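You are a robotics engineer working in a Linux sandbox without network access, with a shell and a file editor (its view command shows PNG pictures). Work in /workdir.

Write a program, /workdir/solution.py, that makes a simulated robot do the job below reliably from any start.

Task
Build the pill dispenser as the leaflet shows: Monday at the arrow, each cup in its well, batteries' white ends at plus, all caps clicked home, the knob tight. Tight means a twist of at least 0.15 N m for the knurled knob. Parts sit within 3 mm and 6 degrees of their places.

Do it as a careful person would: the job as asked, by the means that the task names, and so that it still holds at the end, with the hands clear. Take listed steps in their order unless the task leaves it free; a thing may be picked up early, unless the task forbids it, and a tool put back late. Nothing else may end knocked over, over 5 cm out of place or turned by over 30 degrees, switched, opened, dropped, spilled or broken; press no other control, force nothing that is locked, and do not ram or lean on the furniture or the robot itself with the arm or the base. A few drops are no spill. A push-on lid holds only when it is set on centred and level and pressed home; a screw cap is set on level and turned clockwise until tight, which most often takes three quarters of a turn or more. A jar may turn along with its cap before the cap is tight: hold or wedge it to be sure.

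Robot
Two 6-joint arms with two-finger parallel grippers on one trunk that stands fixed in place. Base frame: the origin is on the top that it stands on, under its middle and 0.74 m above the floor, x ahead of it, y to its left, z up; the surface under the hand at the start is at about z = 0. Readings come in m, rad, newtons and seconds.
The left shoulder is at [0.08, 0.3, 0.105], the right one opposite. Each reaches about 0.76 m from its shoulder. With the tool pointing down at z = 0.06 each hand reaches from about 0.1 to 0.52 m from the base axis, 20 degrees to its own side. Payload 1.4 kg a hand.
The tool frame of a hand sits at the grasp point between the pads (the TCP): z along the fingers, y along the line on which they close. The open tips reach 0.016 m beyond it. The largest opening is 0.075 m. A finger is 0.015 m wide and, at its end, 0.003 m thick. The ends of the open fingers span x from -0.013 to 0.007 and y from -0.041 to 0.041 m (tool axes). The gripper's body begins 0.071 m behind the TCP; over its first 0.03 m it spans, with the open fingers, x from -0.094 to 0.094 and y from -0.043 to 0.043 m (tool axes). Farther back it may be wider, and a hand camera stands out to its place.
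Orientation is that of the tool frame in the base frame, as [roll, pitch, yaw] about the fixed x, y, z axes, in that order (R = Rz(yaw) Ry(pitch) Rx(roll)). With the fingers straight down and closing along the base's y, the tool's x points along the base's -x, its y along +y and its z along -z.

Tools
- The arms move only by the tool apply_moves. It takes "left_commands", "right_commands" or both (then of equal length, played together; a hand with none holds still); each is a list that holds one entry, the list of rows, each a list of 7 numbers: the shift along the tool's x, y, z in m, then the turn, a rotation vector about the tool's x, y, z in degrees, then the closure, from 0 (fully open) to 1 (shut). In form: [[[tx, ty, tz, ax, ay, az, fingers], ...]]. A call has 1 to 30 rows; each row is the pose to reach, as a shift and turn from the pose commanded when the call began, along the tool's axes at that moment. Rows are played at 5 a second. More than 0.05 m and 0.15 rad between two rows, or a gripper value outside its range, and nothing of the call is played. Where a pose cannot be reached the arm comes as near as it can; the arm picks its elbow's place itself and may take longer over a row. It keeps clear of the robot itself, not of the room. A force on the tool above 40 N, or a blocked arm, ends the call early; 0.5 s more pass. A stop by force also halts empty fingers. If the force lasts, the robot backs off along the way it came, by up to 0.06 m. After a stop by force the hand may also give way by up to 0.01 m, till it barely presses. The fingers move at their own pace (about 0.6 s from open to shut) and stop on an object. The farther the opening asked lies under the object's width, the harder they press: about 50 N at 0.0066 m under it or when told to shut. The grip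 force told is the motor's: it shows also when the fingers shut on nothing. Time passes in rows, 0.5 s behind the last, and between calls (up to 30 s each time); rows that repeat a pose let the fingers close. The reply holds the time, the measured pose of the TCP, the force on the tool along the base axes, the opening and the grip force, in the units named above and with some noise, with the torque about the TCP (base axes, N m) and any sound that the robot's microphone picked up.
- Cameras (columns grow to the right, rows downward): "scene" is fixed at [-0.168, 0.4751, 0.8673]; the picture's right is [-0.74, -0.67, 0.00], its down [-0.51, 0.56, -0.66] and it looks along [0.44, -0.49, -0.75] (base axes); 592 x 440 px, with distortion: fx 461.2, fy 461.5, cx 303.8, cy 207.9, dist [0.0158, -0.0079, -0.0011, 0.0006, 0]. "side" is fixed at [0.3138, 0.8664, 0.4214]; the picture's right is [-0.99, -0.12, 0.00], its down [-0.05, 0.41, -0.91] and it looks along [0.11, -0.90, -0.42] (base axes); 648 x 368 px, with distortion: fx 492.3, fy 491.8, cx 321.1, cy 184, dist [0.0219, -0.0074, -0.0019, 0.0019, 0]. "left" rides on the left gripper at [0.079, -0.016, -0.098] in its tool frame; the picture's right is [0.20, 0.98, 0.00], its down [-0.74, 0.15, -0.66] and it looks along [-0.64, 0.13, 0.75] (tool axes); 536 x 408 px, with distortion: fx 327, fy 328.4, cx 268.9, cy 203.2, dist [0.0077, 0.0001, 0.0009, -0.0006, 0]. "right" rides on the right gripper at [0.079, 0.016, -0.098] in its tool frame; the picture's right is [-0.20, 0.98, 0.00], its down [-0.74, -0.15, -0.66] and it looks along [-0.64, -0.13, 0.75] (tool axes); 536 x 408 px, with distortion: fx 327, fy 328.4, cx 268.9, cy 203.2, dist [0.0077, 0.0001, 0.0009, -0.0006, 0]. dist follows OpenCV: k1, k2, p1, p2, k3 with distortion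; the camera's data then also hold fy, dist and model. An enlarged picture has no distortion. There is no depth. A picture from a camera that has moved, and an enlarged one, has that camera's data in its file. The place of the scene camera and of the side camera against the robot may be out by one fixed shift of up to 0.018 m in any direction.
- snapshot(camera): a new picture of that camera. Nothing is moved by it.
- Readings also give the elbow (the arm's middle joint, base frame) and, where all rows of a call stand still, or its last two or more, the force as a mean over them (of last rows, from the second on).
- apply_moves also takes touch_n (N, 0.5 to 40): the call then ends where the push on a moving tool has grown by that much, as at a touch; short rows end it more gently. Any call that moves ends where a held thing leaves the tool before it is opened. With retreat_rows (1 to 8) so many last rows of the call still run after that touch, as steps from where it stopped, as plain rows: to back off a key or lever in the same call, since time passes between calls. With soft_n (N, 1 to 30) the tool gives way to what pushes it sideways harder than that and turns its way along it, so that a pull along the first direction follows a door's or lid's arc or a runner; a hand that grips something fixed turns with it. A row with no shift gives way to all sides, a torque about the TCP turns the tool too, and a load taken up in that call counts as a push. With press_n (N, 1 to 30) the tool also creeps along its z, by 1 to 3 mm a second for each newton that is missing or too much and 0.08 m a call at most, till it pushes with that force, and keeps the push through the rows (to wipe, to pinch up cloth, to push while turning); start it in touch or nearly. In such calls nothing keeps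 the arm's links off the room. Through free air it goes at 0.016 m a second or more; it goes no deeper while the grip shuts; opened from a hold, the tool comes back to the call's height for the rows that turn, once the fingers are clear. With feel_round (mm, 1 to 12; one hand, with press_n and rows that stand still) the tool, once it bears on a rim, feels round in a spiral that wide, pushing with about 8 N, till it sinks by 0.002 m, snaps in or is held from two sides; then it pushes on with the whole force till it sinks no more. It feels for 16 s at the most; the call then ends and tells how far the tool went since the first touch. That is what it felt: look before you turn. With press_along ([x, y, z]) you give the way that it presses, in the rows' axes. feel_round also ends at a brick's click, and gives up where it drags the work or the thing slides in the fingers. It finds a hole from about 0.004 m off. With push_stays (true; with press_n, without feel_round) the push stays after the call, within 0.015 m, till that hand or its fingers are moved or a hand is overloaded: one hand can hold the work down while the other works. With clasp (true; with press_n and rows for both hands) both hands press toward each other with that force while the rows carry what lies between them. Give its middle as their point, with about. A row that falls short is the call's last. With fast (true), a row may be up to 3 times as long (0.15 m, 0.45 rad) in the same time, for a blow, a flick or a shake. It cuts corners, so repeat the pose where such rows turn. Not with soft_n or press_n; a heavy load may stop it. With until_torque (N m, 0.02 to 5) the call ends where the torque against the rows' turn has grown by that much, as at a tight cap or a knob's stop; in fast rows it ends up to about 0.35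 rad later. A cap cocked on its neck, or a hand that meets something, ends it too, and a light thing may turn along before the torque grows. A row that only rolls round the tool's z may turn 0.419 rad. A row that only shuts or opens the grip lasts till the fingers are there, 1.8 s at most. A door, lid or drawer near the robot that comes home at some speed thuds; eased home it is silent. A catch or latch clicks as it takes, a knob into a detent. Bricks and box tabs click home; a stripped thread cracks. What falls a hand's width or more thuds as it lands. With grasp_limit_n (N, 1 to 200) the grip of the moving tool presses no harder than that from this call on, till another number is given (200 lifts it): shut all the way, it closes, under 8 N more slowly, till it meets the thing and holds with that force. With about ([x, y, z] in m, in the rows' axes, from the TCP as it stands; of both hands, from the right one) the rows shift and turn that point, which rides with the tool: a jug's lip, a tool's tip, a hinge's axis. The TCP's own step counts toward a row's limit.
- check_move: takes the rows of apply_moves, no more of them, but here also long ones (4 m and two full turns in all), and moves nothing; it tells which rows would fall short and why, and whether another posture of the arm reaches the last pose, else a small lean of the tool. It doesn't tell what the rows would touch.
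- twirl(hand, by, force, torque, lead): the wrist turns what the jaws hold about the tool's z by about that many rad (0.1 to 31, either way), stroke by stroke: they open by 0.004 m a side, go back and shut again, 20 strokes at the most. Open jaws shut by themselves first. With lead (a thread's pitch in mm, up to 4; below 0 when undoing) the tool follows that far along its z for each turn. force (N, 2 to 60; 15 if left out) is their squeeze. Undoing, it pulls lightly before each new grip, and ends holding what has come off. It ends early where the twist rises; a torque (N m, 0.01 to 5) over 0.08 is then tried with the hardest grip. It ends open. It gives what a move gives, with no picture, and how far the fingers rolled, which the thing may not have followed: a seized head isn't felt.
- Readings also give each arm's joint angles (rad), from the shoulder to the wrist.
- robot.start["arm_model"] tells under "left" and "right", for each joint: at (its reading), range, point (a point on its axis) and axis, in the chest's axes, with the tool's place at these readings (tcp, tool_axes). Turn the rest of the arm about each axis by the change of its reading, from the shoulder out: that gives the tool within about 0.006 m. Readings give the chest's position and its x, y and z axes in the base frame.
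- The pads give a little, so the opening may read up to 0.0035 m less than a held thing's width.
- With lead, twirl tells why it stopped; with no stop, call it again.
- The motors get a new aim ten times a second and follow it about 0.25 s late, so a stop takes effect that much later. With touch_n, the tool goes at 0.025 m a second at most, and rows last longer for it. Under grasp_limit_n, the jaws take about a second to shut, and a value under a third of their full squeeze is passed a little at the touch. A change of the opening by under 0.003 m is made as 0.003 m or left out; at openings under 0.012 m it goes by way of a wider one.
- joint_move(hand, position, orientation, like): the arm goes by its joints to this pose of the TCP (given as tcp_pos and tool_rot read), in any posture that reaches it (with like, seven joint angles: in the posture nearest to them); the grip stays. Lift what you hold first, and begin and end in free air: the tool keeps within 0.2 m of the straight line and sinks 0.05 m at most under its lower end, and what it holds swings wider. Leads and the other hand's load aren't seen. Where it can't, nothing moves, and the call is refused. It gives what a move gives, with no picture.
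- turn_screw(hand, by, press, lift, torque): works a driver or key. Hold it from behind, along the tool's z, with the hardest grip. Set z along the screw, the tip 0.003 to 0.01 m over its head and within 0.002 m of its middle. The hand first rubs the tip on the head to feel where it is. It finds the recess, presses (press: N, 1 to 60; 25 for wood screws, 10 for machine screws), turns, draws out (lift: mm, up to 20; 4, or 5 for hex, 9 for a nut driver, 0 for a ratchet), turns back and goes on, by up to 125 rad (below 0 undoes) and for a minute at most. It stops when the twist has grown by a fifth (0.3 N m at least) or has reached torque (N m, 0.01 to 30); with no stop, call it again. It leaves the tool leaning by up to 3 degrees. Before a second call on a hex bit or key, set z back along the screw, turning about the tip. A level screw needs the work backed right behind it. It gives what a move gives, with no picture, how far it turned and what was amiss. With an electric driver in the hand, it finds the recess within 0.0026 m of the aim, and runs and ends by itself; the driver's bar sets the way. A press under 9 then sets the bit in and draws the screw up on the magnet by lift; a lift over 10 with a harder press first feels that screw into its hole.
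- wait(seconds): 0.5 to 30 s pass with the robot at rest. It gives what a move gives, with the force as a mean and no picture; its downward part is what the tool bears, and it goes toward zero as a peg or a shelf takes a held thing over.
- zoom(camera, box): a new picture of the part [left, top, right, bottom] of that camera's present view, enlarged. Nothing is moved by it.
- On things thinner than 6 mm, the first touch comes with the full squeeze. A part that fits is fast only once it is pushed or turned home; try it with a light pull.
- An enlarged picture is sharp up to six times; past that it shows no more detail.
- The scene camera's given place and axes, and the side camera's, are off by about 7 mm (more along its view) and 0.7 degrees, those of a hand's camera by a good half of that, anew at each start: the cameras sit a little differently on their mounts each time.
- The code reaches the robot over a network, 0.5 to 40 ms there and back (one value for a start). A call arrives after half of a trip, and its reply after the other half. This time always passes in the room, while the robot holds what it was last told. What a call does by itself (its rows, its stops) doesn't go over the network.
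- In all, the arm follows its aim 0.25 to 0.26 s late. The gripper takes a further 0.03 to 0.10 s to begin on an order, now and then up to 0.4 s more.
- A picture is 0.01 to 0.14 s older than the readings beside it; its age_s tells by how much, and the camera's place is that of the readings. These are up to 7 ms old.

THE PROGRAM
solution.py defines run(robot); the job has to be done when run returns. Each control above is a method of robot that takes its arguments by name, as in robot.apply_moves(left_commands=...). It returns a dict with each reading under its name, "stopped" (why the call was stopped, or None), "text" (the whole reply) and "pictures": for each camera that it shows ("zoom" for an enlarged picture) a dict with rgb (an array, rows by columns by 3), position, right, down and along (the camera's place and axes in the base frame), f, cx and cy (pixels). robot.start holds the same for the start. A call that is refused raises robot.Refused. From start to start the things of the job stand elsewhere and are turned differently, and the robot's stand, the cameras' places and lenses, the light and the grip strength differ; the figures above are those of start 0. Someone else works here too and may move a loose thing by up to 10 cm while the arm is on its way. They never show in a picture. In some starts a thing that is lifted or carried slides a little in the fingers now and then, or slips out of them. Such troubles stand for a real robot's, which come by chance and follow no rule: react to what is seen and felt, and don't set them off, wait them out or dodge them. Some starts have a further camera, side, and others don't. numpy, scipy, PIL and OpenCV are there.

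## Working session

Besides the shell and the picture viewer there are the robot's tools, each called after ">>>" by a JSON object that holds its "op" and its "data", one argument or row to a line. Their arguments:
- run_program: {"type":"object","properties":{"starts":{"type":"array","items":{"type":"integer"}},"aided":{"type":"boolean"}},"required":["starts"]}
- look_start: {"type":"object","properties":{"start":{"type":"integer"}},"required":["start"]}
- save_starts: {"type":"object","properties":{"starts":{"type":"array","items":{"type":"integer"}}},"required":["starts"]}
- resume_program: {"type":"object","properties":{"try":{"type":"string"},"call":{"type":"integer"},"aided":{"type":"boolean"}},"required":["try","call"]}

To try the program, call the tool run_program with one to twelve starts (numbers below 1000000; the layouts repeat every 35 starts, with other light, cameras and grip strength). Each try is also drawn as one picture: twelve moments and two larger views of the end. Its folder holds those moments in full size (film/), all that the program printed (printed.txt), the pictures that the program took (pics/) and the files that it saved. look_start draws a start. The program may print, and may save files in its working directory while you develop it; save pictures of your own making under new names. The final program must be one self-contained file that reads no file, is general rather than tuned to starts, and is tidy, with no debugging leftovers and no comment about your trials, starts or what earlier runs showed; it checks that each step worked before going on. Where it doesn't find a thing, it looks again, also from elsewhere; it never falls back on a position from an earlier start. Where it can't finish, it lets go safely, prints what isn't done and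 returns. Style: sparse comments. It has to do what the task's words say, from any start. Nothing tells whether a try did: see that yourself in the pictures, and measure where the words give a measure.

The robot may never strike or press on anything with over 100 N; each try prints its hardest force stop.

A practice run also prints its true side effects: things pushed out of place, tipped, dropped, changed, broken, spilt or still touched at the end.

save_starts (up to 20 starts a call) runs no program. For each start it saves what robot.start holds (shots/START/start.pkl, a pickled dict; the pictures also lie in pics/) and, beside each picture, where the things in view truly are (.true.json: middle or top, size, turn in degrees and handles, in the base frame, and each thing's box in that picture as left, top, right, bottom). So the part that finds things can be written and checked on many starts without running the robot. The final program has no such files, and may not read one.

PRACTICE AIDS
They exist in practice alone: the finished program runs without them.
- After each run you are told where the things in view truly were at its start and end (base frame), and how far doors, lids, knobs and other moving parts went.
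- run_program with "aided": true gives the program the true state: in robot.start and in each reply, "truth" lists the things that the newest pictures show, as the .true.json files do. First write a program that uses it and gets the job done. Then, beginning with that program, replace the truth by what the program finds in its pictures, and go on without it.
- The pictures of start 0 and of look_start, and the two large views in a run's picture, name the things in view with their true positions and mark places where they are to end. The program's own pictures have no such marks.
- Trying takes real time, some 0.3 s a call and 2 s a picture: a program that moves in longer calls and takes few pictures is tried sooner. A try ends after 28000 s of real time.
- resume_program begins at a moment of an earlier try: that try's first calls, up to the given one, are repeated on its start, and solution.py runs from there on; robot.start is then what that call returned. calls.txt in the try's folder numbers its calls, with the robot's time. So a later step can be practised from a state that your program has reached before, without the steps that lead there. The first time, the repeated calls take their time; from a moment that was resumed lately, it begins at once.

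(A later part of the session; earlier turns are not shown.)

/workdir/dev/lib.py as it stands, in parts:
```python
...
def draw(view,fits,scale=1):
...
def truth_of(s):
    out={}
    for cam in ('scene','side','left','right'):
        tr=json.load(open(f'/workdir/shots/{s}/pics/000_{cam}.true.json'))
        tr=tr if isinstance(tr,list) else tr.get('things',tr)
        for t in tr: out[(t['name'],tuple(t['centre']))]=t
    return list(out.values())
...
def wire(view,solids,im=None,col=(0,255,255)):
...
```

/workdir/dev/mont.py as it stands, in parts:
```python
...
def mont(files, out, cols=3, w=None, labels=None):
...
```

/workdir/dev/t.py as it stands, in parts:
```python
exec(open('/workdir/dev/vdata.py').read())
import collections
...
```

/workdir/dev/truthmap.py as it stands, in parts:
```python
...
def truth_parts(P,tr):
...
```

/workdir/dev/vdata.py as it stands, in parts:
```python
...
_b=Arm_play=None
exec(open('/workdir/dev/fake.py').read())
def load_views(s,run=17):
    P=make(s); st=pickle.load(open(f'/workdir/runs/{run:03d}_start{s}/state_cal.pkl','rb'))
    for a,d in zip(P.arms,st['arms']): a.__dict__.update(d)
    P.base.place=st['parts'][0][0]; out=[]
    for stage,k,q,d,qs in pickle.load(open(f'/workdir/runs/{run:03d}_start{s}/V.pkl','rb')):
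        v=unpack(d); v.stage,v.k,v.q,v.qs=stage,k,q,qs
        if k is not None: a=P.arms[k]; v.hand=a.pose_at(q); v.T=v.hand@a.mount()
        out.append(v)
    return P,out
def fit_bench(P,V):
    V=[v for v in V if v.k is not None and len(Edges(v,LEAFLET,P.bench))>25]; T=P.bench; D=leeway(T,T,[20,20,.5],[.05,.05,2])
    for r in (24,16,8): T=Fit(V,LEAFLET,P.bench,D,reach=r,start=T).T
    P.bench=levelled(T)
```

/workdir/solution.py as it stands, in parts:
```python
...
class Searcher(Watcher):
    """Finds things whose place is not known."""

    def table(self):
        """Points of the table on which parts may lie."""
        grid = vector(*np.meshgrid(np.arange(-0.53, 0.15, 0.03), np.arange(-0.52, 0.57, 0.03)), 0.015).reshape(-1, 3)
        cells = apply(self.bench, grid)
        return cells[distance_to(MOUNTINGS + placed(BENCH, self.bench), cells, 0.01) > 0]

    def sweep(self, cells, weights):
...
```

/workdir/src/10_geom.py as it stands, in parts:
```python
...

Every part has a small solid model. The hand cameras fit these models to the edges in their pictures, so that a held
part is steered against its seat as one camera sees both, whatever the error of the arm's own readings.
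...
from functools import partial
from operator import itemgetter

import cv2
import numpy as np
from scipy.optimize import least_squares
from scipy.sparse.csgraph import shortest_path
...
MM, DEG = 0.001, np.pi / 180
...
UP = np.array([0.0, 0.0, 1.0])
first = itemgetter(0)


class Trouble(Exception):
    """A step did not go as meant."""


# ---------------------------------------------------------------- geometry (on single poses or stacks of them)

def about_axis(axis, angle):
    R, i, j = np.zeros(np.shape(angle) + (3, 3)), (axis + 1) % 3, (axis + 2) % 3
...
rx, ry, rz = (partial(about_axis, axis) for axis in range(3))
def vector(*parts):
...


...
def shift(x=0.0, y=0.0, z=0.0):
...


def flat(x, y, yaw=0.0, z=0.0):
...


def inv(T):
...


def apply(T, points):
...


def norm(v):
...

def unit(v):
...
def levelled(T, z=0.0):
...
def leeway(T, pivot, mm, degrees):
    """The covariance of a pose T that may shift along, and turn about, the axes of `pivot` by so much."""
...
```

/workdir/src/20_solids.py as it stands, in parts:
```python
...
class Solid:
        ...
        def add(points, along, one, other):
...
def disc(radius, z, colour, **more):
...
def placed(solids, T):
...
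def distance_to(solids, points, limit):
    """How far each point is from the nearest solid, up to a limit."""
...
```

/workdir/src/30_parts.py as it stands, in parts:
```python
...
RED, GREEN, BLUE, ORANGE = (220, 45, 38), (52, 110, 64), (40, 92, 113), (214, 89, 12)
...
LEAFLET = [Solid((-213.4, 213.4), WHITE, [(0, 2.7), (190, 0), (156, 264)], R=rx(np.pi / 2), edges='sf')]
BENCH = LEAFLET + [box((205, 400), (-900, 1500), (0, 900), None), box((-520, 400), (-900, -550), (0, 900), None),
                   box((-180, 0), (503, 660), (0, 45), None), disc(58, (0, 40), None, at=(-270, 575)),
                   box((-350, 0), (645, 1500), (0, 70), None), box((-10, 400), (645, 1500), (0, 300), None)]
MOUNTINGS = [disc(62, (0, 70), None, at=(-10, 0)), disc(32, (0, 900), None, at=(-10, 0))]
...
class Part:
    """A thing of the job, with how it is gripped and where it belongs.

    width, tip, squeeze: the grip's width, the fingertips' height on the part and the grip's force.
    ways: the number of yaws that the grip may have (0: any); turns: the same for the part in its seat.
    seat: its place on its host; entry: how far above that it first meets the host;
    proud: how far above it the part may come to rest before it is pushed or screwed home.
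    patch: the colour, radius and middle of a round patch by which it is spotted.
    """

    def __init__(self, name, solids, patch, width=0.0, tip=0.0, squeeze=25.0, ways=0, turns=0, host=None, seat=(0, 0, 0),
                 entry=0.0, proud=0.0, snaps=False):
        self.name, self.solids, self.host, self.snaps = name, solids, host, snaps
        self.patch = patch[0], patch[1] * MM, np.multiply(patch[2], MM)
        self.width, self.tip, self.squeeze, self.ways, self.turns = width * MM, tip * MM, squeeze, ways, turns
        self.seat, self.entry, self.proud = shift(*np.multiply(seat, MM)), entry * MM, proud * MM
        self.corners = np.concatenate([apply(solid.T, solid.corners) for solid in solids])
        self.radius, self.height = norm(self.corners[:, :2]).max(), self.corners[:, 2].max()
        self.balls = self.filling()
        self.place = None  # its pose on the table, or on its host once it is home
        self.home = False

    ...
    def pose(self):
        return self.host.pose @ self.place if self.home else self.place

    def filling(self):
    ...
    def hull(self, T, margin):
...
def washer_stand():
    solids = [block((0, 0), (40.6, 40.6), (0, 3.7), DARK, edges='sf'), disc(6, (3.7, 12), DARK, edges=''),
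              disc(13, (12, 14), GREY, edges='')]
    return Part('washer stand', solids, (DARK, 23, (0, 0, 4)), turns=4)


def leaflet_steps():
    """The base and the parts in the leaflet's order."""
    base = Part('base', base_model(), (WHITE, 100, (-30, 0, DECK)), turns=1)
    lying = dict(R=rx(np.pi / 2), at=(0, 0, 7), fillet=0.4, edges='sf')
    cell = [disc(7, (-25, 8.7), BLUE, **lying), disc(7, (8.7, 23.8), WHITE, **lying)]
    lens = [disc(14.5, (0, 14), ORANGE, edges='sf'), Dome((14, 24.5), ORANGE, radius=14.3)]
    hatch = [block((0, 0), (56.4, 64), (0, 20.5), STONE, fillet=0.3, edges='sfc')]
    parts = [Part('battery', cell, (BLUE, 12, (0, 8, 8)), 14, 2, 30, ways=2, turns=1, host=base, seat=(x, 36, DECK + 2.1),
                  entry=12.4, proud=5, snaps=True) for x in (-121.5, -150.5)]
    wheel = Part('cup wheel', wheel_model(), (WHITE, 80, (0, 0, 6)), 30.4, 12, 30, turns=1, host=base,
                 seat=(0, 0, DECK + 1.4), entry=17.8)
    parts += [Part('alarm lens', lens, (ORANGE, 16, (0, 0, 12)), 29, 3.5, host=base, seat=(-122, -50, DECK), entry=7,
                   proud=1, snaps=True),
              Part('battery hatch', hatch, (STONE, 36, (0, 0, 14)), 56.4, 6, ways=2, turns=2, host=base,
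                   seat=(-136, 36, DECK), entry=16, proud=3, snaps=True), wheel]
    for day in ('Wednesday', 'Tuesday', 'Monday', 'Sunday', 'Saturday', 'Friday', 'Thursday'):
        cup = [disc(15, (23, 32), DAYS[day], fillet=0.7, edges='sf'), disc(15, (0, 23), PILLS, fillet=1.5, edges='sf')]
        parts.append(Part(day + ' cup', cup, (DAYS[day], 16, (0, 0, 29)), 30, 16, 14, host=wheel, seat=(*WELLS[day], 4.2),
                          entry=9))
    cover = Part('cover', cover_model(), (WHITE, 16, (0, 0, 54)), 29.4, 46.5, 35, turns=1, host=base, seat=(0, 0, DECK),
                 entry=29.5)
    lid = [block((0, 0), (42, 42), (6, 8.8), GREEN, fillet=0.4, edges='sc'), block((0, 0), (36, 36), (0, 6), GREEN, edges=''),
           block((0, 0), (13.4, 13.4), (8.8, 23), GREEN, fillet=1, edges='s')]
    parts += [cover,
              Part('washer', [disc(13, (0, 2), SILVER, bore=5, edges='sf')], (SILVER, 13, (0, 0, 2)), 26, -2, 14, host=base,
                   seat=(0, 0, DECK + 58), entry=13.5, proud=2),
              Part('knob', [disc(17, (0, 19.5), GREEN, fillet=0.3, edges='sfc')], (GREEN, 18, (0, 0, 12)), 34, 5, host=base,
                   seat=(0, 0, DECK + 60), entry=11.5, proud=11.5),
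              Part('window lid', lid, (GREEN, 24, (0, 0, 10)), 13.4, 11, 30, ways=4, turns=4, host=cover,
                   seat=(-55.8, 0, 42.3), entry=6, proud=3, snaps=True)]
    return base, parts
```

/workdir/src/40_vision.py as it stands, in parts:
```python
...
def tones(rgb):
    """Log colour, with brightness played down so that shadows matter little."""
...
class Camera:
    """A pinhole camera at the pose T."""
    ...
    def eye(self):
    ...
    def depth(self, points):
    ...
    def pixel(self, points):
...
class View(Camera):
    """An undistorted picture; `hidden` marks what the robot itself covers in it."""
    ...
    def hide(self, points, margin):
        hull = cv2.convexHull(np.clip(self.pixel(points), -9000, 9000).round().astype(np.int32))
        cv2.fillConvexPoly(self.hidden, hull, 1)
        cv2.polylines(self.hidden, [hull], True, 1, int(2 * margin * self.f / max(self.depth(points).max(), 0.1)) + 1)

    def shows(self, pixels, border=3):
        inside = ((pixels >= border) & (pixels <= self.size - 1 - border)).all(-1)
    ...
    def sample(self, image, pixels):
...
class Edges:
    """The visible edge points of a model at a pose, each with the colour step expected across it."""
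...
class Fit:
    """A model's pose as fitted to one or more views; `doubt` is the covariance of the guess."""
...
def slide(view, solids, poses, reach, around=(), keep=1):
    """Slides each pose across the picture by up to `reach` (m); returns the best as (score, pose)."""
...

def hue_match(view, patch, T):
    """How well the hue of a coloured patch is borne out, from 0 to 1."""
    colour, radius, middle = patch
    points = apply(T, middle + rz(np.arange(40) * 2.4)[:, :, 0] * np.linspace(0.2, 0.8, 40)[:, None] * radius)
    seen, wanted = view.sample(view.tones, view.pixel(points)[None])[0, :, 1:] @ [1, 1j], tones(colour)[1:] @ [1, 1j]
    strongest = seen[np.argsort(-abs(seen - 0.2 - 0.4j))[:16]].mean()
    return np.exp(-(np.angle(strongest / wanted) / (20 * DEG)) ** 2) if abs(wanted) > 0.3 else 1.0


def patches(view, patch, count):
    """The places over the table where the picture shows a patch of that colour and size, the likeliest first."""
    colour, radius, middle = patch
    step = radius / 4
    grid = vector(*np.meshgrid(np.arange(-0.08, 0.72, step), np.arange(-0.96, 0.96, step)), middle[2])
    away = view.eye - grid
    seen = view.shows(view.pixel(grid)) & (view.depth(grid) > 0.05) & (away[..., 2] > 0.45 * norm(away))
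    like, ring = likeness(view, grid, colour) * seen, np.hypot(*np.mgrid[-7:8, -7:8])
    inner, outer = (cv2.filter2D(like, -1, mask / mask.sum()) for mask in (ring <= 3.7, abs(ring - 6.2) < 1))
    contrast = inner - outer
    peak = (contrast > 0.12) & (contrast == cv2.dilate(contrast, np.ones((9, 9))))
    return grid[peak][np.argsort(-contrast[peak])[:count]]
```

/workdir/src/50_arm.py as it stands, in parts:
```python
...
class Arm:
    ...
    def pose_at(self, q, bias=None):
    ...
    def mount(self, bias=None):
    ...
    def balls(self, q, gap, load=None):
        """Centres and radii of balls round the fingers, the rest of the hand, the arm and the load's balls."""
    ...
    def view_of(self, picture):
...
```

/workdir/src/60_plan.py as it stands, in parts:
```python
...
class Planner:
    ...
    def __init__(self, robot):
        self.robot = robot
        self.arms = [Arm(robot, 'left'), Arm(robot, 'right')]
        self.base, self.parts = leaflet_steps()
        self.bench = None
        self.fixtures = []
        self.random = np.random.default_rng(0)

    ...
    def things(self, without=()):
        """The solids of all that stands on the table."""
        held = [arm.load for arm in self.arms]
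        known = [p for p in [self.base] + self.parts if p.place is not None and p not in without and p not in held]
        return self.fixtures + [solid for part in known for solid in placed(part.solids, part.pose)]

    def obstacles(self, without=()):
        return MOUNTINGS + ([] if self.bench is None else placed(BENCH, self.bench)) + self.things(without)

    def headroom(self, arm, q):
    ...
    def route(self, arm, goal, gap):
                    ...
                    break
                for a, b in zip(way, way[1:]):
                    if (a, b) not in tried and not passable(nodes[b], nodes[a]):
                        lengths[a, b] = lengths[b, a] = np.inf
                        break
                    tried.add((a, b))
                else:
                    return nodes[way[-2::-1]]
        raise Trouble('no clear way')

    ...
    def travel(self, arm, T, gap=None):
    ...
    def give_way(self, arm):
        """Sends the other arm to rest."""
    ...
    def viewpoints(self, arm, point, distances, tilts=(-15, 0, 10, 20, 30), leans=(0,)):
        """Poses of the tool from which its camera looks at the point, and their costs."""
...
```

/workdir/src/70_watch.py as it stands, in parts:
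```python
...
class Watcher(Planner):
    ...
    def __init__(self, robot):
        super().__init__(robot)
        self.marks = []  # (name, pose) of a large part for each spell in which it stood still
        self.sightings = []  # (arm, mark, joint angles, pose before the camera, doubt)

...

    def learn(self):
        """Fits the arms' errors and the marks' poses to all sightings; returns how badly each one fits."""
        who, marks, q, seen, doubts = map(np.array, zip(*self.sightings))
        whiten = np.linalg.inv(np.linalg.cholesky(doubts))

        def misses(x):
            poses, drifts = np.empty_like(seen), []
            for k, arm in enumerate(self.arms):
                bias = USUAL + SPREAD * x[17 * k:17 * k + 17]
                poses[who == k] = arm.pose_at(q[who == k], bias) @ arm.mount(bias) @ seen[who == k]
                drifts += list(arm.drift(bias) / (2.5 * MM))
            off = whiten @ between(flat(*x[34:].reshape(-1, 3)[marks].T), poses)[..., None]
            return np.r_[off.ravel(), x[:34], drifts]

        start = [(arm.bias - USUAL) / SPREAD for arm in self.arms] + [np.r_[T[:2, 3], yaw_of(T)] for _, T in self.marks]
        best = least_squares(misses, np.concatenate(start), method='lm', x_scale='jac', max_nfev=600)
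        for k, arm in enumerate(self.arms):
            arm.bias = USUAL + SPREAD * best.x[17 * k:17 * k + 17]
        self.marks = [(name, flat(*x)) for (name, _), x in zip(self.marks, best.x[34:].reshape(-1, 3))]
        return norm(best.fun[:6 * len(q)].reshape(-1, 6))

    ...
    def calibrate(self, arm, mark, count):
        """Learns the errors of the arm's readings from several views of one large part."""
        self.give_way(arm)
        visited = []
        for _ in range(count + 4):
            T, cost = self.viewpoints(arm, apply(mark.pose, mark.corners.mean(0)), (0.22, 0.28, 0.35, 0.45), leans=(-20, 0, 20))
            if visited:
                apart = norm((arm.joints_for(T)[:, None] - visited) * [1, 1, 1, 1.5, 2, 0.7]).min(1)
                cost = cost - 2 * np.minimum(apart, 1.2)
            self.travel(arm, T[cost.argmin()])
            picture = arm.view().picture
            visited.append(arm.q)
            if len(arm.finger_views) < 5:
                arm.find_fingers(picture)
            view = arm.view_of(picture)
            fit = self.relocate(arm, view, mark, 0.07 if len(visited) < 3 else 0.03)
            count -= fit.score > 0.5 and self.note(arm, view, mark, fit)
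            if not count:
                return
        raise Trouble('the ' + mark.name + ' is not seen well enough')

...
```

```bash
cd /workdir && python - <<'E'
import re
def sub(f,a,b,n=1):
    s=open(f).read(); assert a in s,(f,a); open(f,'w').write(s.replace(a,b) if n==0 else s.replace(a,b,n))
sub('src/10_geom.py',"from operator import itemgetter\n","")
sub('src/10_geom.py',"first = itemgetter(0)\n","")
sub('src/30_parts.py',"""    patch: the colour, radius and middle of a round patch by which it is spotted.
""","""    patch: the colour, radius and middle of a round patch by which it is spotted; mottle: how uneven that colour is.
""")
sub('src/30_parts.py',"""entry=0.0, proud=0.0, snaps=False):
        self.name, self.solids, self.host, self.snaps = name, solids, host, snaps""","""entry=0.0, proud=0.0, snaps=False, mottle=None):
        self.name, self.solids, self.host, self.snaps, self.mottle = name, solids, host, snaps, mottle""")
sub('src/30_parts.py',"""proud=5, snaps=True) for x""","""proud=5, snaps=True, mottle=0.3) for x""")
sub('src/30_parts.py',"""proud=1, snaps=True),""","""proud=1, snaps=True, mottle=0.24),""")
sub('src/30_parts.py',"""entry=9))""","""entry=9, mottle=0.11 if day == 'Wednesday' else 0.38))""")
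sub('src/30_parts.py',"""[disc(17, (0, 19.5), GREEN, fillet=0.3, edges='sfc')]""","""[disc(16.3, (0, 19.5), GREEN, fillet=1, edges='sf')]""")
sub('src/30_parts.py',"""entry=11.5, proud=11.5),""","""entry=11.5, proud=11.5, mottle=0.28),""")
sub('src/30_parts.py',"""entry=6, proud=3, snaps=True)]""","""entry=6, proud=3, snaps=True, mottle=0.2)]""")
s=open('src/40_vision.py').read()
a=s.index('def hue_match'); b=s.index('def patches')
s=s[:a]+'''def colour_match(view, part, T):
    """How well the hue and the mottle of a coloured part's patch are borne out, from 0 to 1."""
    if part.mottle is None:
        return 1.0
    colour, radius, middle = part.patch
    points = apply(T, middle + rz(np.arange(60) * 2.4)[:, :, 0] * np.linspace(0.1, 0.7, 60)[:, None] * radius)
    seen, wanted = view.sample(view.tones, view.pixel(points)[None])[0, :, 1:] @ [1, 1j], tones(colour)[1:] @ [1, 1j]
    strongest = seen[np.argsort(-abs(seen - 0.2 - 0.4j))[:24]].mean()
    uneven = max(abs(seen.std() / abs(strongest) - part.mottle) - 0.06, 0)
    return np.exp(-(np.angle(strongest / wanted) / (16 * DEG)) ** 2 - (uneven / 0.15) ** 2)


'''+s[b:]
open('src/40_vision.py','w').write(s)

sub('src/60_plan.py',"""        self.bench = None
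        self.fixtures = []
""","""        self.stand = washer_stand()
        self.bench, self.room = None, MOUNTINGS
""")
sub('src/60_plan.py','''        """The solids of all that stands on the table."""
        held = [arm.load for arm in self.arms]
        known = [p for p in [self.base] + self.parts if p.place is not None and p not in without and p not in held]
        return self.fixtures + [solid for part in known for solid in placed(part.solids, part.pose)]

    def obstacles(self, without=()):
        return MOUNTINGS + ([] if self.bench is None else placed(BENCH, self.bench)) + self.things(without)
''','''        """The solids of all that is known to stand on the table."""
        left_out = [*without, *(arm.load for arm in self.arms)]
        known = [p for p in [self.base, self.stand, *self.parts] if p.pose is not None and p not in left_out]
        return [solid for part in known for solid in placed(part.solids, part.pose)]

    def whole(self, part):
        """The solids of a part and of all that is home on it."""
        return part.solids + [s for p in self.parts if p.home and p.host is part for s in placed(self.whole(p), p.place)]

    def obstacles(self, without=()):
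        return self.room + self.things(without)
''')
sub('src/60_plan.py',"[] if self.bench is None else placed(BENCH, self.bench))","self.room)")
sub('src/30_parts.py',"""        return self.host.pose @ self.place if self.home else self.place
""","""        if not self.home:
            return self.place
        return None if self.host.pose is None else self.host.pose @ self.place
""")
E
cat > src/75_search.py <<'E'


SURE, LIKELY = 0.55, 0.33


class Searcher(Watcher):
    """Finds things whose place is not known."""

    def overview(self, camera):
        """A picture from a fixed camera."""
        size = self.robot.start['pictures'][camera]['rgb'].shape[1::-1]
        view = View(self.robot.zoom(camera=camera, box=[0, 0, *size])['pictures']['zoom'])
        for arm in self.arms:
            for centre, radius in zip(*arm.balls(arm.q, arm.gap)):
                if view.depth(centre) > 0.1:
                    view.hide(centre[None], 0.8 * radius)
        return view

    def find_bench(self, view):
        """Places the bench by its leaflet, with slack for the fixed camera's error."""
        poses = flat(*np.meshgrid([0.42, 0.52, 0.62], np.arange(-0.5, 0.51, 0.1))).reshape(-1, 4, 4)
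        fits = [Fit([view], LEAFLET, T, leeway(T, T, [30, 30, 0.2], [0.1, 0.1, 3]) + leeway(T, view.T, [5] * 3, [0.5] * 3),
                    reach=10) for _, T in slide(view, LEAFLET, poses, 0.08, keep=6)]
        best = max(fits, key=lambda fit: fit.score * np.sqrt(fit.count), default=None)
        if best is not None and best.score > 0.45:
            self.bench = levelled(best.T)
            self.room = MOUNTINGS + placed(BENCH, self.bench)
            self.room += [solid for y in (-0.03, 0.03) for solid in placed(LEAFLET, self.bench @ shift(-0.035, y))]

    def refit_bench(self):
        views = [view for view in self.past_views() if len(Edges(view, LEAFLET, self.bench)) > 25]
        doubt, T = leeway(self.bench, self.bench, [20, 20, 0.5], [0.05, 0.05, 2]), self.bench
        for reach in (24, 16, 8):
            fit = Fit(views, LEAFLET, self.bench, doubt, reach=reach, start=T)
            T = fit.T
        if fit.score > 0.35:
            self.bench = levelled(T)
            self.room = MOUNTINGS + placed(BENCH, self.bench)

    def past_views(self):
        for arm, view in self.album:
            view.hand = arm.pose_at(view.q)
            view.T = view.hand @ arm.mount()
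            yield view

    def table(self):
        """Points of the table on which parts may lie, and how likely each is to hold one."""
        grid = vector(*np.meshgrid(np.arange(-0.53, 0.15, 0.03), np.arange(-0.52, 0.57, 0.03)), 0.015).reshape(-1, 3)
        cells = apply(self.bench, grid)
        inner = (abs(grid[:, :2] - [-0.2, 0.02]) < [0.26, 0.47]).all(1)
        free = distance_to(MOUNTINGS + placed(BENCH, self.bench), cells, 0.01) > 0
        return cells[free], np.where(inner, 1.0, 0.25)[free]

    def shown(self, view, cells):
        """Which cells a view shows well."""
        sight_lines = cells + np.linspace(0.05, 0.6, 12)[:, None, None] * (view.eye - cells)
        free = distance_to(MOUNTINGS + placed(LEAFLET, self.bench), sight_lines, 0.02).min(0) > 0.005
        return free & self.in_sight(view, apply(inv(view.T), cells), view.eye - cells) & view.shows(view.pixel(cells), 0)

    @staticmethod
    def in_sight(lens, local, away):
        share = (lens.f * local[..., :2] / np.maximum(local[..., 2:], 1e-3) + lens.centre) / lens.size
        beside_fingers = abs(share[..., 0] - 0.5) > 0.9 * (share[..., 1] - 0.25)
        return (abs(share - 0.5) < 0.44).all(-1) & beside_fingers & (norm(away) < 0.55) & (unit(away)[..., 2] > 0.5)

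    def sweep(self, cells, weights):
        """Yields views from the free hands, each time of the weightiest cells that have not been seen yet."""
        closeness = np.exp(-(norm(cells[:, None] - cells) / 0.12) ** 2)
        arm = self.album[-1][0] if self.album else None
        while weights.sum() > 1:
            aim = (closeness @ weights * (weights > 0)).argmax()
            options = []
            for seer in (seer for seer in self.arms if seer.load is None):
                T, cost = self.viewpoints(seer, cells[aim], (0.25, 0.32, 0.4, 0.5), (-30, -15, 0, 15), (-20, 0, 20))
                if len(T):
                    camera = T @ seer.mount()
                    seen = self.in_sight(Camera(seer.lens, np.eye(4)), apply(inv(camera), cells), camera[:, None, :3, 3] - cells)
                    cost = 0.3 * cost - seen @ weights / (closeness[aim] @ weights) + 0.15 * self.random.random(len(T))
                    options.append((cost.min() + 0.4 * (seer is not arm), seer, T[cost.argmin()]))
            weights = weights * (1 - 0.7 * closeness[aim])
            if options:
                _, arm, T = min(options, key=lambda option: option[0])
                try:
                    self.give_way(arm)
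                    self.travel(arm, T, 0.004)
                except NoWay:
                    continue
                view = arm.view()
                self.album.append((arm, view))
                weights = weights * ~self.shown(view, cells)
                yield view

    def examine(self, view, part, point):
        """Tries the part with its patch at that point; returns how well it fits, and its pose."""
        _, radius, middle = part.patch
        count = int(min(1500 * part.radius, 35) / part.turns) + 1 if part.turns else 1
        poses = flat(*point[:2], np.arange(count) / count * 2 * np.pi / max(part.turns, 1)) @ shift(*-middle[:2])
        solids, around, finds = self.whole(part), self.things([part]), [(0.0, None)]
        for vote, T in slide(view, solids, poses, 0.65 * radius, around, 2):
            if vote > 0.15:
                doubt = leeway(T, T, [8, 8, 0.2], [0.1, 0.1, 6 * bool(part.turns) + 0.01])
                fit = Fit([view], solids, T, doubt + leeway(T, view.T, [1] * 3, [0.3] * 3), around, 6)
                whole = view.shows(view.pixel(apply(fit.T, part.corners))).mean()
                finds.append((fit.score * min(whole / 0.85, 1) * colour_match(view, part, fit.T), levelled(fit.T)))
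        return max(finds, key=lambda find: find[0])

    def vacant(self, points):
        return (distance_to(MOUNTINGS + self.things(), points * [1, 1, 0] + UP * 2 * MM, 0.01) > 0).all()

    def allot(self, finds, least):
        """Gives the best finds that don't collide to the parts without a place."""
        for score, part, T in sorted(finds, key=lambda find: -find[0]):
            twins = [p for p in [part, *self.parts] if p.name == part.name and p.place is None]
            if score > least and twins and self.vacant(apply(T, 0.7 * part.balls[:, :3])):
                twins[0].place = T

    def spot(self, views, parts):
        """Looks for the parts without a place in one view after the other; tells whether all were found."""
        finds = []
        for view in views:
            kinds = {part.name: part for part in parts if part.place is None}.values()
            for large in (True, False):
                for part in (part for part in kinds if (part.radius > 0.06) == large):
                    for point in itertools.islice(filter(self.vacant, patches(view, part.patch, 8)[:, None]), 3):
                        score, T = self.examine(view, part, point[0])
                        finds.append((score, part, T))
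                self.allot(finds, SURE)
            if all(part.place is not None for part in parts):
                return True
        self.allot(finds, LIKELY)
        return all(part.place is not None for part in parts)
E
python - <<'E'
def sub(f,a,b,n=1):
    s=open(f).read(); assert a in s,(f,a); open(f,'w').write(s.replace(a,b) if n==0 else s.replace(a,b,n))
sub('/workdir/src/10_geom.py','''    """A step did not go as meant."""
''','''    """A step did not go as meant."""


class NoWay(Trouble):
    """The arm can't get there."""
''')
sub('/workdir/src/60_plan.py',"raise Trouble('no clear way')","raise NoWay('no clear way')")
sub('/workdir/src/70_watch.py',"""        self.marks = []  #""","""        self.album = []  # (arm, view) of the wide views so far
        self.marks = []  #""")
sub('/workdir/src/70_watch.py',"""            view = arm.view_of(picture)
""","""            view = arm.view_of(picture)
            self.album.append((arm, view))
""")
sub('/workdir/dev/fake.py',"""-0.01)
    for p""","""-0.01); P.room=MOUNTINGS+placed(BENCH,P.bench)
    for p""")
sub('/workdir/dev/vdata.py',"    P.bench=levelled(T)","    P.bench=levelled(T); P.room=MOUNTINGS+placed(BENCH,P.bench)")
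sub('/workdir/dev/vdata.py',"a.__dict__.update(d)","a.__dict__.update(d)")
E
cat > dev/t4.py <<'E'
exec(open('/workdir/dev/vdata.py').read())
for s in map(int,sys.argv[1:]):
    P,V=load_views(s); fit_bench(P,V); tr={p:p.place for p in P.parts}; real={p for p,t in truth_parts(P,truth_of(s))}
    for p in P.parts: p.place=None
    want=[p for p in P.parts if p.name!='washer']+[P.stand]; tr[P.stand]=tr[P.parts[13]]
    if P.parts[13] in real: real.add(P.stand)
    n=[0]; got={}
    def views():
        for v in V:
            if v.k is not None: n[0]+=1; yield v
    _al=P.allot; ALL=[]
    def allot(finds,least):
        _al(finds,least); ALL[:]=finds
        for p in want:
            if p.place is not None and p not in got: got[p]=(n[0],[f[0] for f in finds if f[2] is p.place][0])
    P.allot=allot; t0=time.time(); ok=P.spot(views(),want)
    out=[]
    for p in want:
        if p.place is None: out.append('%s MISSING'%p.name); continue
        c=[tr[o] for o in want if o.name==p.name and o in real]
        d=min([norm((p.place-T)[:2,3]) for T in c],default=-1e-3)
        rival=max([f[0] for f in ALL if f[2] is not None and f[1].name!=p.name and norm((f[2]-p.place)[:2,3])<0.015],default=0)
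        false=max([f[0] for f in ALL if f[2] is not None and f[1].name==p.name and min(norm((f[2]-o.place)[:2,3]) for o in want if o.name==p.name and o.place is not None)>0.025],default=0)
        out.append('%s v%d %.2f/%.2f/%.2f %.0f%s'%(p.name.split()[-1 if 'cup' not in p.name[-3:] else 0][:4],*got[p],rival,false,d*1000,'!!!' if d>0.02 else ''))
    print(s,ok,'views',n[0],'%.0fs'%(time.time()-t0),' | '.join(out),'knob',P.parts[14].place[:2,3] if P.parts[14].place is not None else '',flush=True)
E
export OMP_NUM_THREADS=1 OPENBLAS_NUM_THREADS=1; python dev/t4.py 3 4 7 9 > /tmp/a.txt 2>&1 & python dev/t4.py 11 18 19 26 > /tmp/b.txt 2>&1; wait; cat /tmp/a.txt /tmp/b.txt
```

```text
3 True views 39 43s batt v17 0.86/0.00/0.01 10 | batt v14 0.74/0.00/0.01 7 | lens v14 0.84/0.00/0.41 10 | hatc v19 0.75/0.00/0.39 2 | whee v14 0.72/0.00/0.00 4 | Wedn v23 0.84/0.00/0.08 5 | Tues v1 0.72/0.00/0.00 4 | Mond v9 0.69/0.00/0.00 2 | Sund v1 0.70/0.00/0.00 6 | Satu v15 0.79/0.00/0.00 8 | Frid v18 0.82/0.00/0.05 5 | Thur v11 0.75/0.09/0.00 1 | cove v13 0.68/0.00/0.20 2 | knob v39 0.47/0.02/0.32 -1 | lid v17 0.78/0.32/0.07 10 | stan v9 0.68/0.00/0.51 3 knob [ 0.3265 -0.0085]
4 True views 20 34s batt v15 0.59/0.08/0.06 3 | batt v15 0.82/0.00/0.06 4 | lens v14 0.59/0.00/0.38 3 | hatc v14 0.57/0.00/0.54 4 | whee v6 0.69/0.00/0.05 2 | Wedn v17 0.72/0.00/0.11 7 | Tues v5 0.70/0.11/0.18 2 | Mond v2 0.70/0.00/0.00 4 | Sund v2 0.66/0.00/0.00 4 | Satu v13 0.82/0.25/0.00 4 | Frid v5 0.63/0.00/0.00 3 | Thur v2 0.68/0.08/0.00 3 | cove v18 0.61/0.00/0.14 3 | knob v20 0.61/0.00/0.21 -1 | lid v16 0.61/0.21/0.04 7 | stan v2 0.56/0.00/0.31 2 knob [0.5692 0.4141]
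7 True views 16 26s batt v15 0.71/0.00/0.29 3 | batt v14 0.79/0.00/0.29 5 | lens v14 0.69/0.00/0.26 4 | hatc v16 0.67/0.00/0.77 5 | whee v5 0.78/0.00/0.00 2 | Wedn v13 0.83/0.00/0.12 5 | Tues v4 0.74/0.12/0.17 3 | Mond v2 0.76/0.00/0.15 2 | Sund v3 0.72/0.00/0.00 2 | Satu v13 0.85/0.37/0.00 3 | Frid v4 0.71/0.29/0.00 3 | Thur v2 0.72/0.11/0.00 1 | cove v13 0.66/0.00/0.12 1 | knob v14 0.70/0.04/0.37 -1 | lid v14 0.77/0.37/0.08 2 | stan v2 0.67/0.00/0.45 1 knob [0.5165 0.5218]
9 True views 36 34s batt v5 0.74/0.00/0.00 3 | batt v4 0.61/0.00/0.00 4 | lens v19 0.58/0.28/0.45 10 | hatc v19 0.65/0.00/0.44 4 | whee v8 0.78/0.00/0.00 2 | Wedn v22 0.62/0.16/0.02 1 | Tues v36 0.53/0.17/0.28 2 | Mond v2 0.73/0.00/0.00 1 | Sund v3 0.86/0.27/0.00 3 | Satu v15 0.73/0.00/0.00 2 | Frid v11 0.84/0.00/0.00 2 | Thur v2 0.76/0.06/0.00 1 | cove v15 0.68/0.00/0.05 3 | knob v14 0.64/0.00/0.31 -1 | lid v10 0.78/0.31/0.04 1 | stan v2 0.66/0.00/0.00 2 knob [0.536  0.3162]
11 True views 25 35s batt v1 0.86/0.00/0.00 13 | batt v1 0.87/0.00/0.00 13 | lens v1 0.62/0.00/0.00 641!!! | hatc v16 0.79/0.00/0.35 3 | whee v11 0.78/0.00/0.00 12 | Wedn v15 0.69/0.00/0.08 13 | Tues v2 0.58/0.00/0.00 9 | Mond v10 0.72/0.00/0.00 13 | Sund v10 0.80/0.00/0.00 14 | Satu v13 0.79/0.00/0.00 12 | Frid v10 0.81/0.00/0.00 9 | Thur v10 0.77/0.29/0.00 12 | cove v13 0.66/0.00/0.16 15 | knob v14 0.59/0.02/0.06 -1 | lid v25 0.82/0.00/0.06 13 | stan v7 0.57/0.00/0.38 11 knob [0.5872 0.0179]
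18 True views 28 30s batt v27 0.58/0.00/0.17 3 | batt v8 0.77/0.00/0.17 3 | lens v13 0.71/0.00/0.41 4 | hatc v18 0.70/0.33/0.38 2 | whee v9 0.58/0.00/0.00 2 | Wedn v15 0.62/0.00/0.09 7 | Tues v2 0.68/0.05/0.00 1 | Mond v2 0.74/0.00/0.00 3 | Sund v3 0.78/0.00/0.00 3 | Satu v20 0.87/0.02/0.00 4 | Frid v2 0.70/0.00/0.00 3 | Thur v2 0.71/0.06/0.00 3 | cove v14 0.67/0.00/0.15 4 | knob v28 0.62/0.15/0.34 -1 | lid v13 0.60/0.34/0.15 5 | stan v3 0.77/0.00/0.37 2 knob [0.5348 0.2206]
19 True views 39 74s batt v11 0.82/0.00/0.18 2 | batt v2 0.89/0.00/0.18 3 | lens v5 0.72/0.00/0.00 3 | hatc v18 0.69/0.00/0.38 6 | whee v8 0.66/0.00/0.00 3 | Wedn v24 0.75/0.03/0.06 7 | Tues v19 0.74/0.00/0.16 3 | Mond v13 0.84/0.10/0.00 7 | Sund v13 0.66/0.00/0.00 7 | Satu v17 0.65/0.00/0.00 8 | Frid v17 0.64/0.00/0.00 8 | Thur v4 0.58/0.09/0.00 2 | cove v39 0.52/0.00/0.00 5 | knob v18 0.64/0.02/0.27 8 | lid v18 0.70/0.27/0.05 7 | stan v2 0.63/0.00/0.41 -1 knob [0.3903 0.5595]
26 True views 26 31s batt v16 0.84/0.00/0.18 3 | batt v13 0.82/0.00/0.18 5 | lens v15 0.62/0.00/0.00 728!!! | hatc v13 0.59/0.00/0.40 8 | whee v9 0.63/0.00/0.13 3 | Wedn v17 0.65/0.04/0.17 6 | Tues v26 0.74/0.00/0.36 3 | Mond v2 0.82/0.00/0.00 2 | Sund v12 0.79/0.00/0.01 0 | Satu v17 0.74/0.00/0.00 7 | Frid v14 0.80/0.09/0.00 4 | Thur v2 0.74/0.11/0.00 1 | cove v14 0.62/0.00/0.21 6 | knob v16 0.68/0.00/0.49 -1 | lid v13 0.78/0.49/0.08 8 | stan v2 0.72/0.00/0.42 3 knob [0.3438 0.2313]
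```

```bash
cd /workdir && cat > dev/t5.py <<'E'
exec(open('/workdir/dev/vdata.py').read())
ims=[];labs=[]
for s,name,vi in [(11,'alarm lens',[0]),(26,'alarm lens',[14]),(7,'battery hatch',range(16)),(4,'battery hatch',range(14)),(3,'knob',range(12,39)),(3,'washer stand',range(9)),(9,'alarm lens',range(19)),(9,'Tuesday cup',range(36))]:
    P,V=load_views(s); fit_bench(P,V); V=[v for v in V if v.k is not None]; part=[p for p in P.parts+[P.stand] if p.name==name][0]
    for p in P.parts: p.place=None
    F=[]
    for i in vi:
        v=V[i]
        for pt in itertools.islice(filter(P.vacant,patches(v,part.patch,8)[:,None]),3):
            sc,T=P.examine(v,part,pt[0])
            if sc>0.35: F.append((sc,i,T))
    for sc,i,T in sorted(F,key=lambda f:-f[0])[:3]:
        v=V[i]; im=wire(v,placed(part.solids,T)); c=v.pixel(T[:3,3]).astype(int); im=np.pad(im,((60,60),(60,60),(0,0)))[c[1]:c[1]+120,c[0]:c[0]+120]
        ims.append(im); labs.append('%d.%d %s %.2f %.2f,%.2f'%(s,i,name[-5:],sc,*T[:2,3]))
mont(ims,'v/a.png',5,240,labs)
E
export OMP_NUM_THREADS=1 OPENBLAS_NUM_THREADS=1; python dev/t5.py
```

```text
(no output)
```

View /workdir/v/a.png

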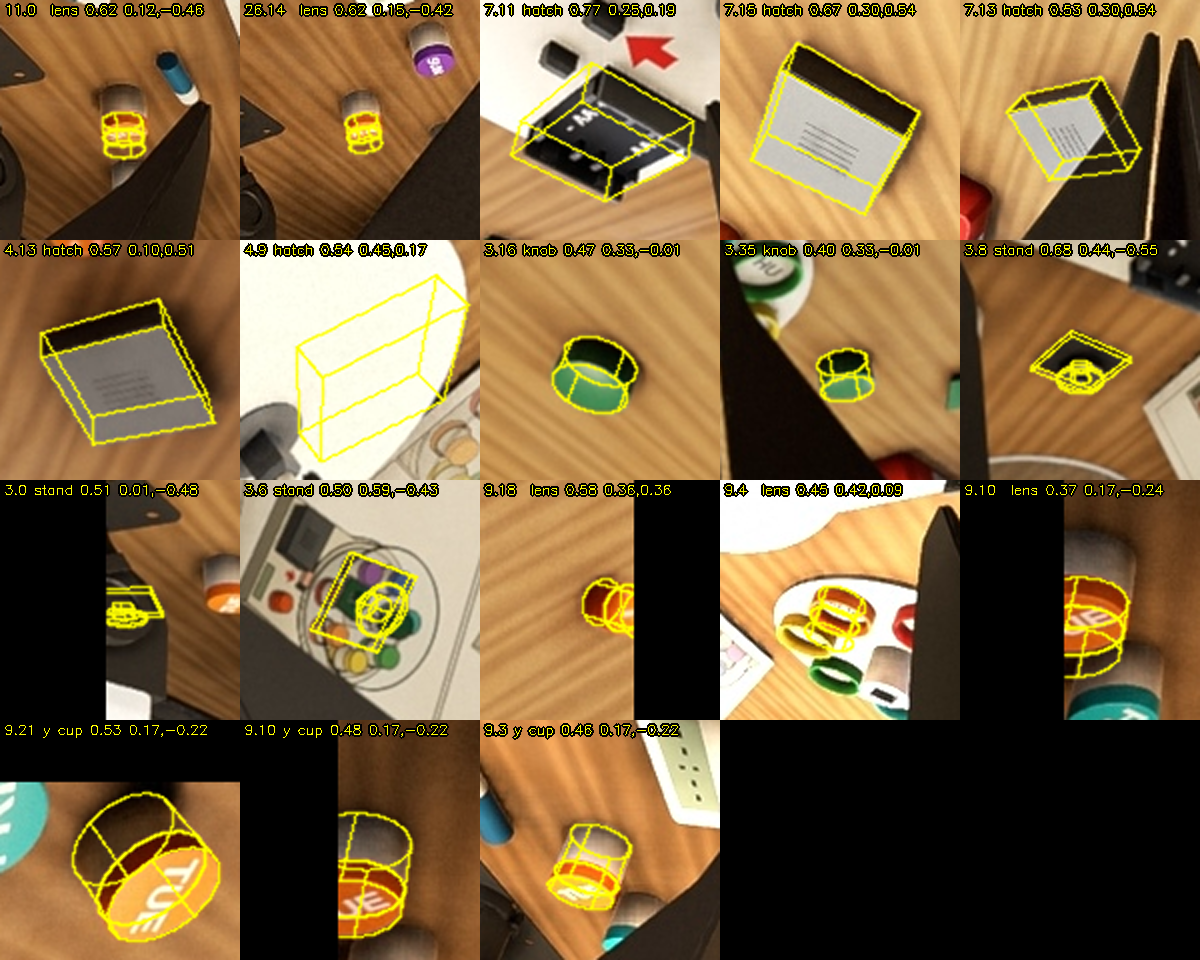

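```bash
cd /workdir && python - <<'E'
s=open('src/75_search.py').read()
a=s.index('    def vacant(')
s=s[:a]+'''    def plausible(self, view, points, middle):
        """Whether these points are on free table, and nothing known stands between the camera and `middle`."""
        sight_line = middle + np.linspace(0.003, 0.3, 100)[:, None] * unit(view.eye - middle)
        points, solids = points * [1, 1, 0] + UP * 2 * MM, MOUNTINGS + placed(BENCH, self.bench) + self.things()
        on_bench = (abs(apply(inv(self.bench), middle)[:2] - [-0.2, 0.02]) < [0.38, 0.62]).all()
        return on_bench and (distance_to(solids, np.r_[points, sight_line], 0.01) > 0).all()

    def allot(self, finds, parts):
        """Shares the sites of the finds out among the parts so that they fit best in all; returns the least score."""
        sites, best = [], {}
        for score, name, T, view in sorted(finds, key=lambda find: -find[0]):
            part = next((part for part in parts if part.name == name), None)
            if part and self.plausible(view, apply(T, 0.7 * part.balls[:, :3]), apply(T, part.patch[2])):
                near = [k for k, site in enumerate(sites) if norm(site - T[:2, 3]) < 0.028]
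                sites += [] if near else [T[:2, 3]]
                best.setdefault((near[0] if near else len(sites) - 1, name), (score, T))
        table = np.array([[best.get((k, part.name), [0])[0] for k in range(len(sites) + len(parts))] for part in parts])
        rows, columns = linear_sum_assignment(table, maximize=True)
        for part, k in zip(parts, columns):
            part.place = best.get((k, part.name), (0, None))[1]
        return table[rows, columns].min()

    def spot(self, views, parts):
        """Looks for these parts in one view after the other; those that aren't found are left without a place."""
        groups = [[part for part in parts if (part.radius > 0.06) == large] for large in (True, False)]
        finds = []
        for view in views:
            least = 1
            for part in parts:
                part.place = None
            for group in filter(None, groups):
                for name, part in {part.name: part for part in group}.items():
                    settled = [apply(T, part.patch[2]) for score, other, T, _ in finds if other == name and score > 0.65]
                    points = [p for p in patches(view, part.patch, 8) if self.plausible(view, p[None], p)
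                              and all(norm(p - earlier) > 1.2 * part.patch[1] for earlier in settled)]
                    for point in points[:3] if part.radius < 0.06 or not settled else []:
                        score, T = self.examine(view, part, point)
                        finds += [(score, name, T, view)] * int(score > LIKELY)
                least = min(least, self.allot(finds, group))
            if least > SURE:
                break
'''
s=s.replace("SURE, LIKELY = 0.55, 0.33","SURE, LIKELY = 0.5, 0.33")
s=s.replace('''        for arm in self.arms:
            for centre, radius in zip(*arm.balls(arm.q, arm.gap)):
                if view.depth(centre) > 0.1:
                    view.hide(centre[None], 0.8 * radius)
        return view
''','''        return self.without_arms(view)
''')
s=s.replace("view = arm.view()\n","view = self.without_arms(arm.view())\n")
open('src/75_search.py','w').write(s)
def sub(f,a,b,n=1):
    s=open(f).read(); assert a in s,(f,a); open(f,'w').write(s.replace(a,b) if n==0 else s.replace(a,b,n))
sub('src/10_geom.py','import least_squares','import least_squares, linear_sum_assignment')
sub('src/70_watch.py','''    def learn(self):''','''    def without_arms(self, view):
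        for arm in self.arms:
            for centre, radius in zip(*arm.balls(arm.q, arm.gap)):
                if view.depth(centre) > 0.15:
                    view.hide(centre[None].repeat(2, 0), 0.8 * radius)
        return view

    def learn(self):''')
sub('src/70_watch.py',"view = arm.view_of(picture)\n","view = self.without_arms(arm.view_of(picture))\n")
sub('src/40_vision.py',"""        hull = cv2.convexHull(np.clip(self.pixel(points), -9000, 9000).round().astype(np.int32))
        cv2.fillConvexPoly(self.hidden, hull, 1)
        cv2.polylines(self.hidden, [hull], True, 1, int(2 * margin * self.f / max(self.depth(points).max(), 0.1)) + 1)
""","""        hull = cv2.convexHull(np.clip(self.pixel(points), -9000, 9000).round().astype(np.int32))
        cv2.fillConvexPoly(self.hidden, hull, 1)
        cv2.polylines(self.hidden, [np.r_[hull, hull[:1]]], True, 1,
                      int(2 * margin * self.f / max(self.depth(points).max(), 0.1)) + 1)
""")
sub('src/70_watch.py',"centre[None].repeat(2, 0)","centre[None]")
E
cat > dev/t4.py <<'E'
exec(open('/workdir/dev/vdata.py').read())
for s in map(int,sys.argv[1:]):
    P,V=load_views(s); fit_bench(P,V); tr={p:p.place for p in P.parts}; real={p for p,t in truth_parts(P,truth_of(s))}
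    for p in P.parts: p.place=None
    want=[p for p in P.parts if p.name!='washer']+[P.stand]; tr[P.stand]=tr[P.parts[13]]
    if P.parts[13] in real: real.add(P.stand)
    n=[0]; got={}
    def views():
        for v in V:
            if v.k is not None:
                for a,q in zip(P.arms,v.qs): a.q=q
                n[0]+=1; yield P.without_arms(v)
    _al=P.allot; ALL=[]
    def allot(finds,parts):
        r=_al(finds,parts); ALL[:]=finds; return r
    P.allot=allot; t0=time.time(); ok=P.spot(views(),want)
    out=[]
    for p in want:
        if p.place is None: out.append('%s MISSING'%p.name); continue
        c=[tr[o] for o in want if o.name==p.name and o in real]
        d=min([norm((p.place-T)[:2,3]) for T in c],default=-1e-3)
        rival=max([f[0] for f in ALL if f[1]!=p.name and norm((f[2]-p.place)[:2,3])<0.028],default=0)
        false=max([f[0] for f in ALL if f[1]==p.name and min(norm((f[2]-o.place)[:2,3]) for o in want if o.name==p.name and o.place is not None)>0.028],default=0)
        out.append('%s %.2f%s%s %.0f%s'%(p.name.split()[-1 if 'cup' not in p.name[-3:] else 0][:4],[f[0] for f in ALL if f[2] is p.place][0],' r%.2f'%rival if rival else '',' f%.2f'%false if false else '',d*1000,'!!!' if d>0.02 else ''))
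    print(s,'views',n[0],'%.0fs'%(time.time()-t0),' | '.join(out),flush=True)
E
export OMP_NUM_THREADS=1 OPENBLAS_NUM_THREADS=1; python dev/t4.py 3 4 7 9 > /tmp/a.txt 2>&1 & python dev/t4.py 11 18 19 26 > /tmp/b.txt 2>&1; wait; cat /tmp/a.txt /tmp/b.txt
```

```text
3 views 39 47s batt 0.87 4 | batt 0.74 r0.48 7 | lens 0.84 f0.56 10 | hatc 0.75 r0.44 f0.39 2 | whee 0.72 4 | Wedn 0.84 5 | Tues 0.72 r0.56 4 | Mond 0.69 2 | Sund 0.70 r0.41 6 | Satu 0.79 r0.49 8 | Frid 0.82 5 | Thur 0.75 1 | cove 0.68 2 | knob 0.47 r0.41 -1 | lid 0.78 10 | stan 0.68 f0.51 3
4 views 20 35s batt 0.59 3 | batt 0.82 4 | lens 0.59 f0.43 3 | hatc 0.57 f0.35 4 | whee 0.69 2 | Wedn 0.72 7 | Tues 0.70 r0.43 2 | Mond 0.70 4 | Sund 0.66 4 | Satu 0.82 4 | Frid 0.66 4 | Thur 0.68 3 | cove 0.61 3 | knob 0.61 r0.44 -1 | lid 0.61 r0.65 7 | stan 0.62 f0.65 4
7 views 15 26s batt 0.79 5 | batt 0.71 3 | lens 0.69 4 | hatc 0.53 r0.34 f0.37 3 | whee 0.78 2 | Wedn 0.83 5 | Tues 0.74 3 | Mond 0.76 2 | Sund 0.72 2 | Satu 0.85 r0.37 3 | Frid 0.71 3 | Thur 0.72 1 | cove 0.66 1 | knob 0.70 f0.39 -1 | lid 0.77 r0.39 2 | stan 0.67 f0.62 1
9 views 22 33s batt 0.92 4 | batt 0.74 r0.50 3 | lens 0.58 f0.45 10 | hatc 0.65 f0.33 4 | whee 0.78 2 | Wedn 0.62 1 | Tues 0.53 r0.37 2 | Mond 0.73 1 | Sund 0.86 3 | Satu 0.73 2 | Frid 0.84 r0.61 2 | Thur 0.76 1 | cove 0.68 3 | knob 0.64 r0.42 -1 | lid 0.78 r0.34 1 | stan 0.66 f0.61 2
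11 views 25 38s batt 0.91 4 | batt 0.86 13 | lens 0.82 f0.62 14 | hatc 0.79 f0.42 3 | whee 0.78 12 | Wedn 0.69 13 | Tues 0.69 r0.46 f0.33 20 | Mond 0.72 13 | Sund 0.80 14 | Satu 0.79 12 | Frid 0.81 r0.48 9 | Thur 0.77 12 | cove 0.66 15 | knob 0.74 r0.47 f0.73 -1 | lid 0.82 r0.47 13 | stan 0.66 f0.65 242!!!
18 views 27 44s batt 0.77 r0.42 3 | batt 0.58 3 | lens 0.71 f0.41 4 | hatc 0.70 r0.47 2 | whee 0.76 3 | Wedn 0.71 8 | Tues 0.68 r0.41 1 | Mond 0.74 3 | Sund 0.78 3 | Satu 0.87 r0.37 4 | Frid 0.70 3 | Thur 0.71 r0.34 3 | cove 0.67 4 | knob 0.53 f0.34 -1 | lid 0.67 r0.34 6 | stan 0.77 f0.47 2
19 views 20 37s batt 0.89 3 | batt 0.82 r0.35 2 | lens 0.72 r0.34 3 | hatc 0.69 f0.37 6 | whee 0.66 3 | Wedn 0.54 6 | Tues 0.74 f0.34 3 | Mond 0.84 7 | Sund 0.66 r0.34 7 | Satu 0.65 8 | Frid 0.64 8 | Thur 0.71 4 | cove 0.52 5 | knob 0.64 8 | lid 0.70 r0.46 7 | stan 0.70 f0.46 -1
26 views 26 42s batt 0.82 5 | batt 0.86 18 | lens 0.66 r0.36 f0.62 5 | hatc 0.81 r0.33 f0.36 5 | whee 0.81 5 | Wedn 0.65 3 | Tues 0.76 r0.41 f0.36 3 | Mond 0.82 2 | Sund 0.79 0 | Satu 0.74 7 | Frid 0.80 4 | Thur 0.74 r0.44 1 | cove 0.69 3 | knob 0.68 f0.49 -1 | lid 0.78 r0.49 8 | stan 0.72 f0.44 3
```

```bash
cd /workdir && cat > dev/t5.py <<'E'
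exec(open('/workdir/dev/vdata.py').read())
ims=[];labs=[]
for s,name in [(11,'washer stand'),(4,'washer stand'),(7,'washer stand'),(9,'washer stand'),(11,'knob'),(4,'knob')]:
    P,V=load_views(s); fit_bench(P,V); V=[v for v in V if v.k is not None]; part=[p for p in P.parts+[P.stand] if p.name==name][0]
    for p in P.parts:
        if p.radius<0.06: p.place=None
    F=[]
    for i,v in enumerate(V[:25]):
        for a,q in zip(P.arms,v.qs): a.q=q
        P.without_arms(v)
        for pt in [p for p in patches(v,part.patch,8) if P.plausible(v,p[None],p)][:3]:
            sc,T=P.examine(v,part,pt)
            if sc>0.35: F.append((sc,i,T))
    for sc,i,T in sorted(F,key=lambda f:-f[0])[:6 if 'st' in name else 3]:
        v=V[i]; im=draw(v,[]); c=v.pixel(T[:3,3]).astype(int); im=np.pad(im,((40,40),(40,40),(0,0)))[c[1]:c[1]+80,c[0]:c[0]+80]
        ims.append(im); labs.append('%d.%d %s %.2f %.2f,%.2f'%(s,i,name[-4:],sc,*T[:2,3]))
mont(ims,'v/a.png',6,210,labs)
E
export OMP_NUM_THREADS=1 OPENBLAS_NUM_THREADS=1; python dev/t5.py
```

```text
(no output)
```

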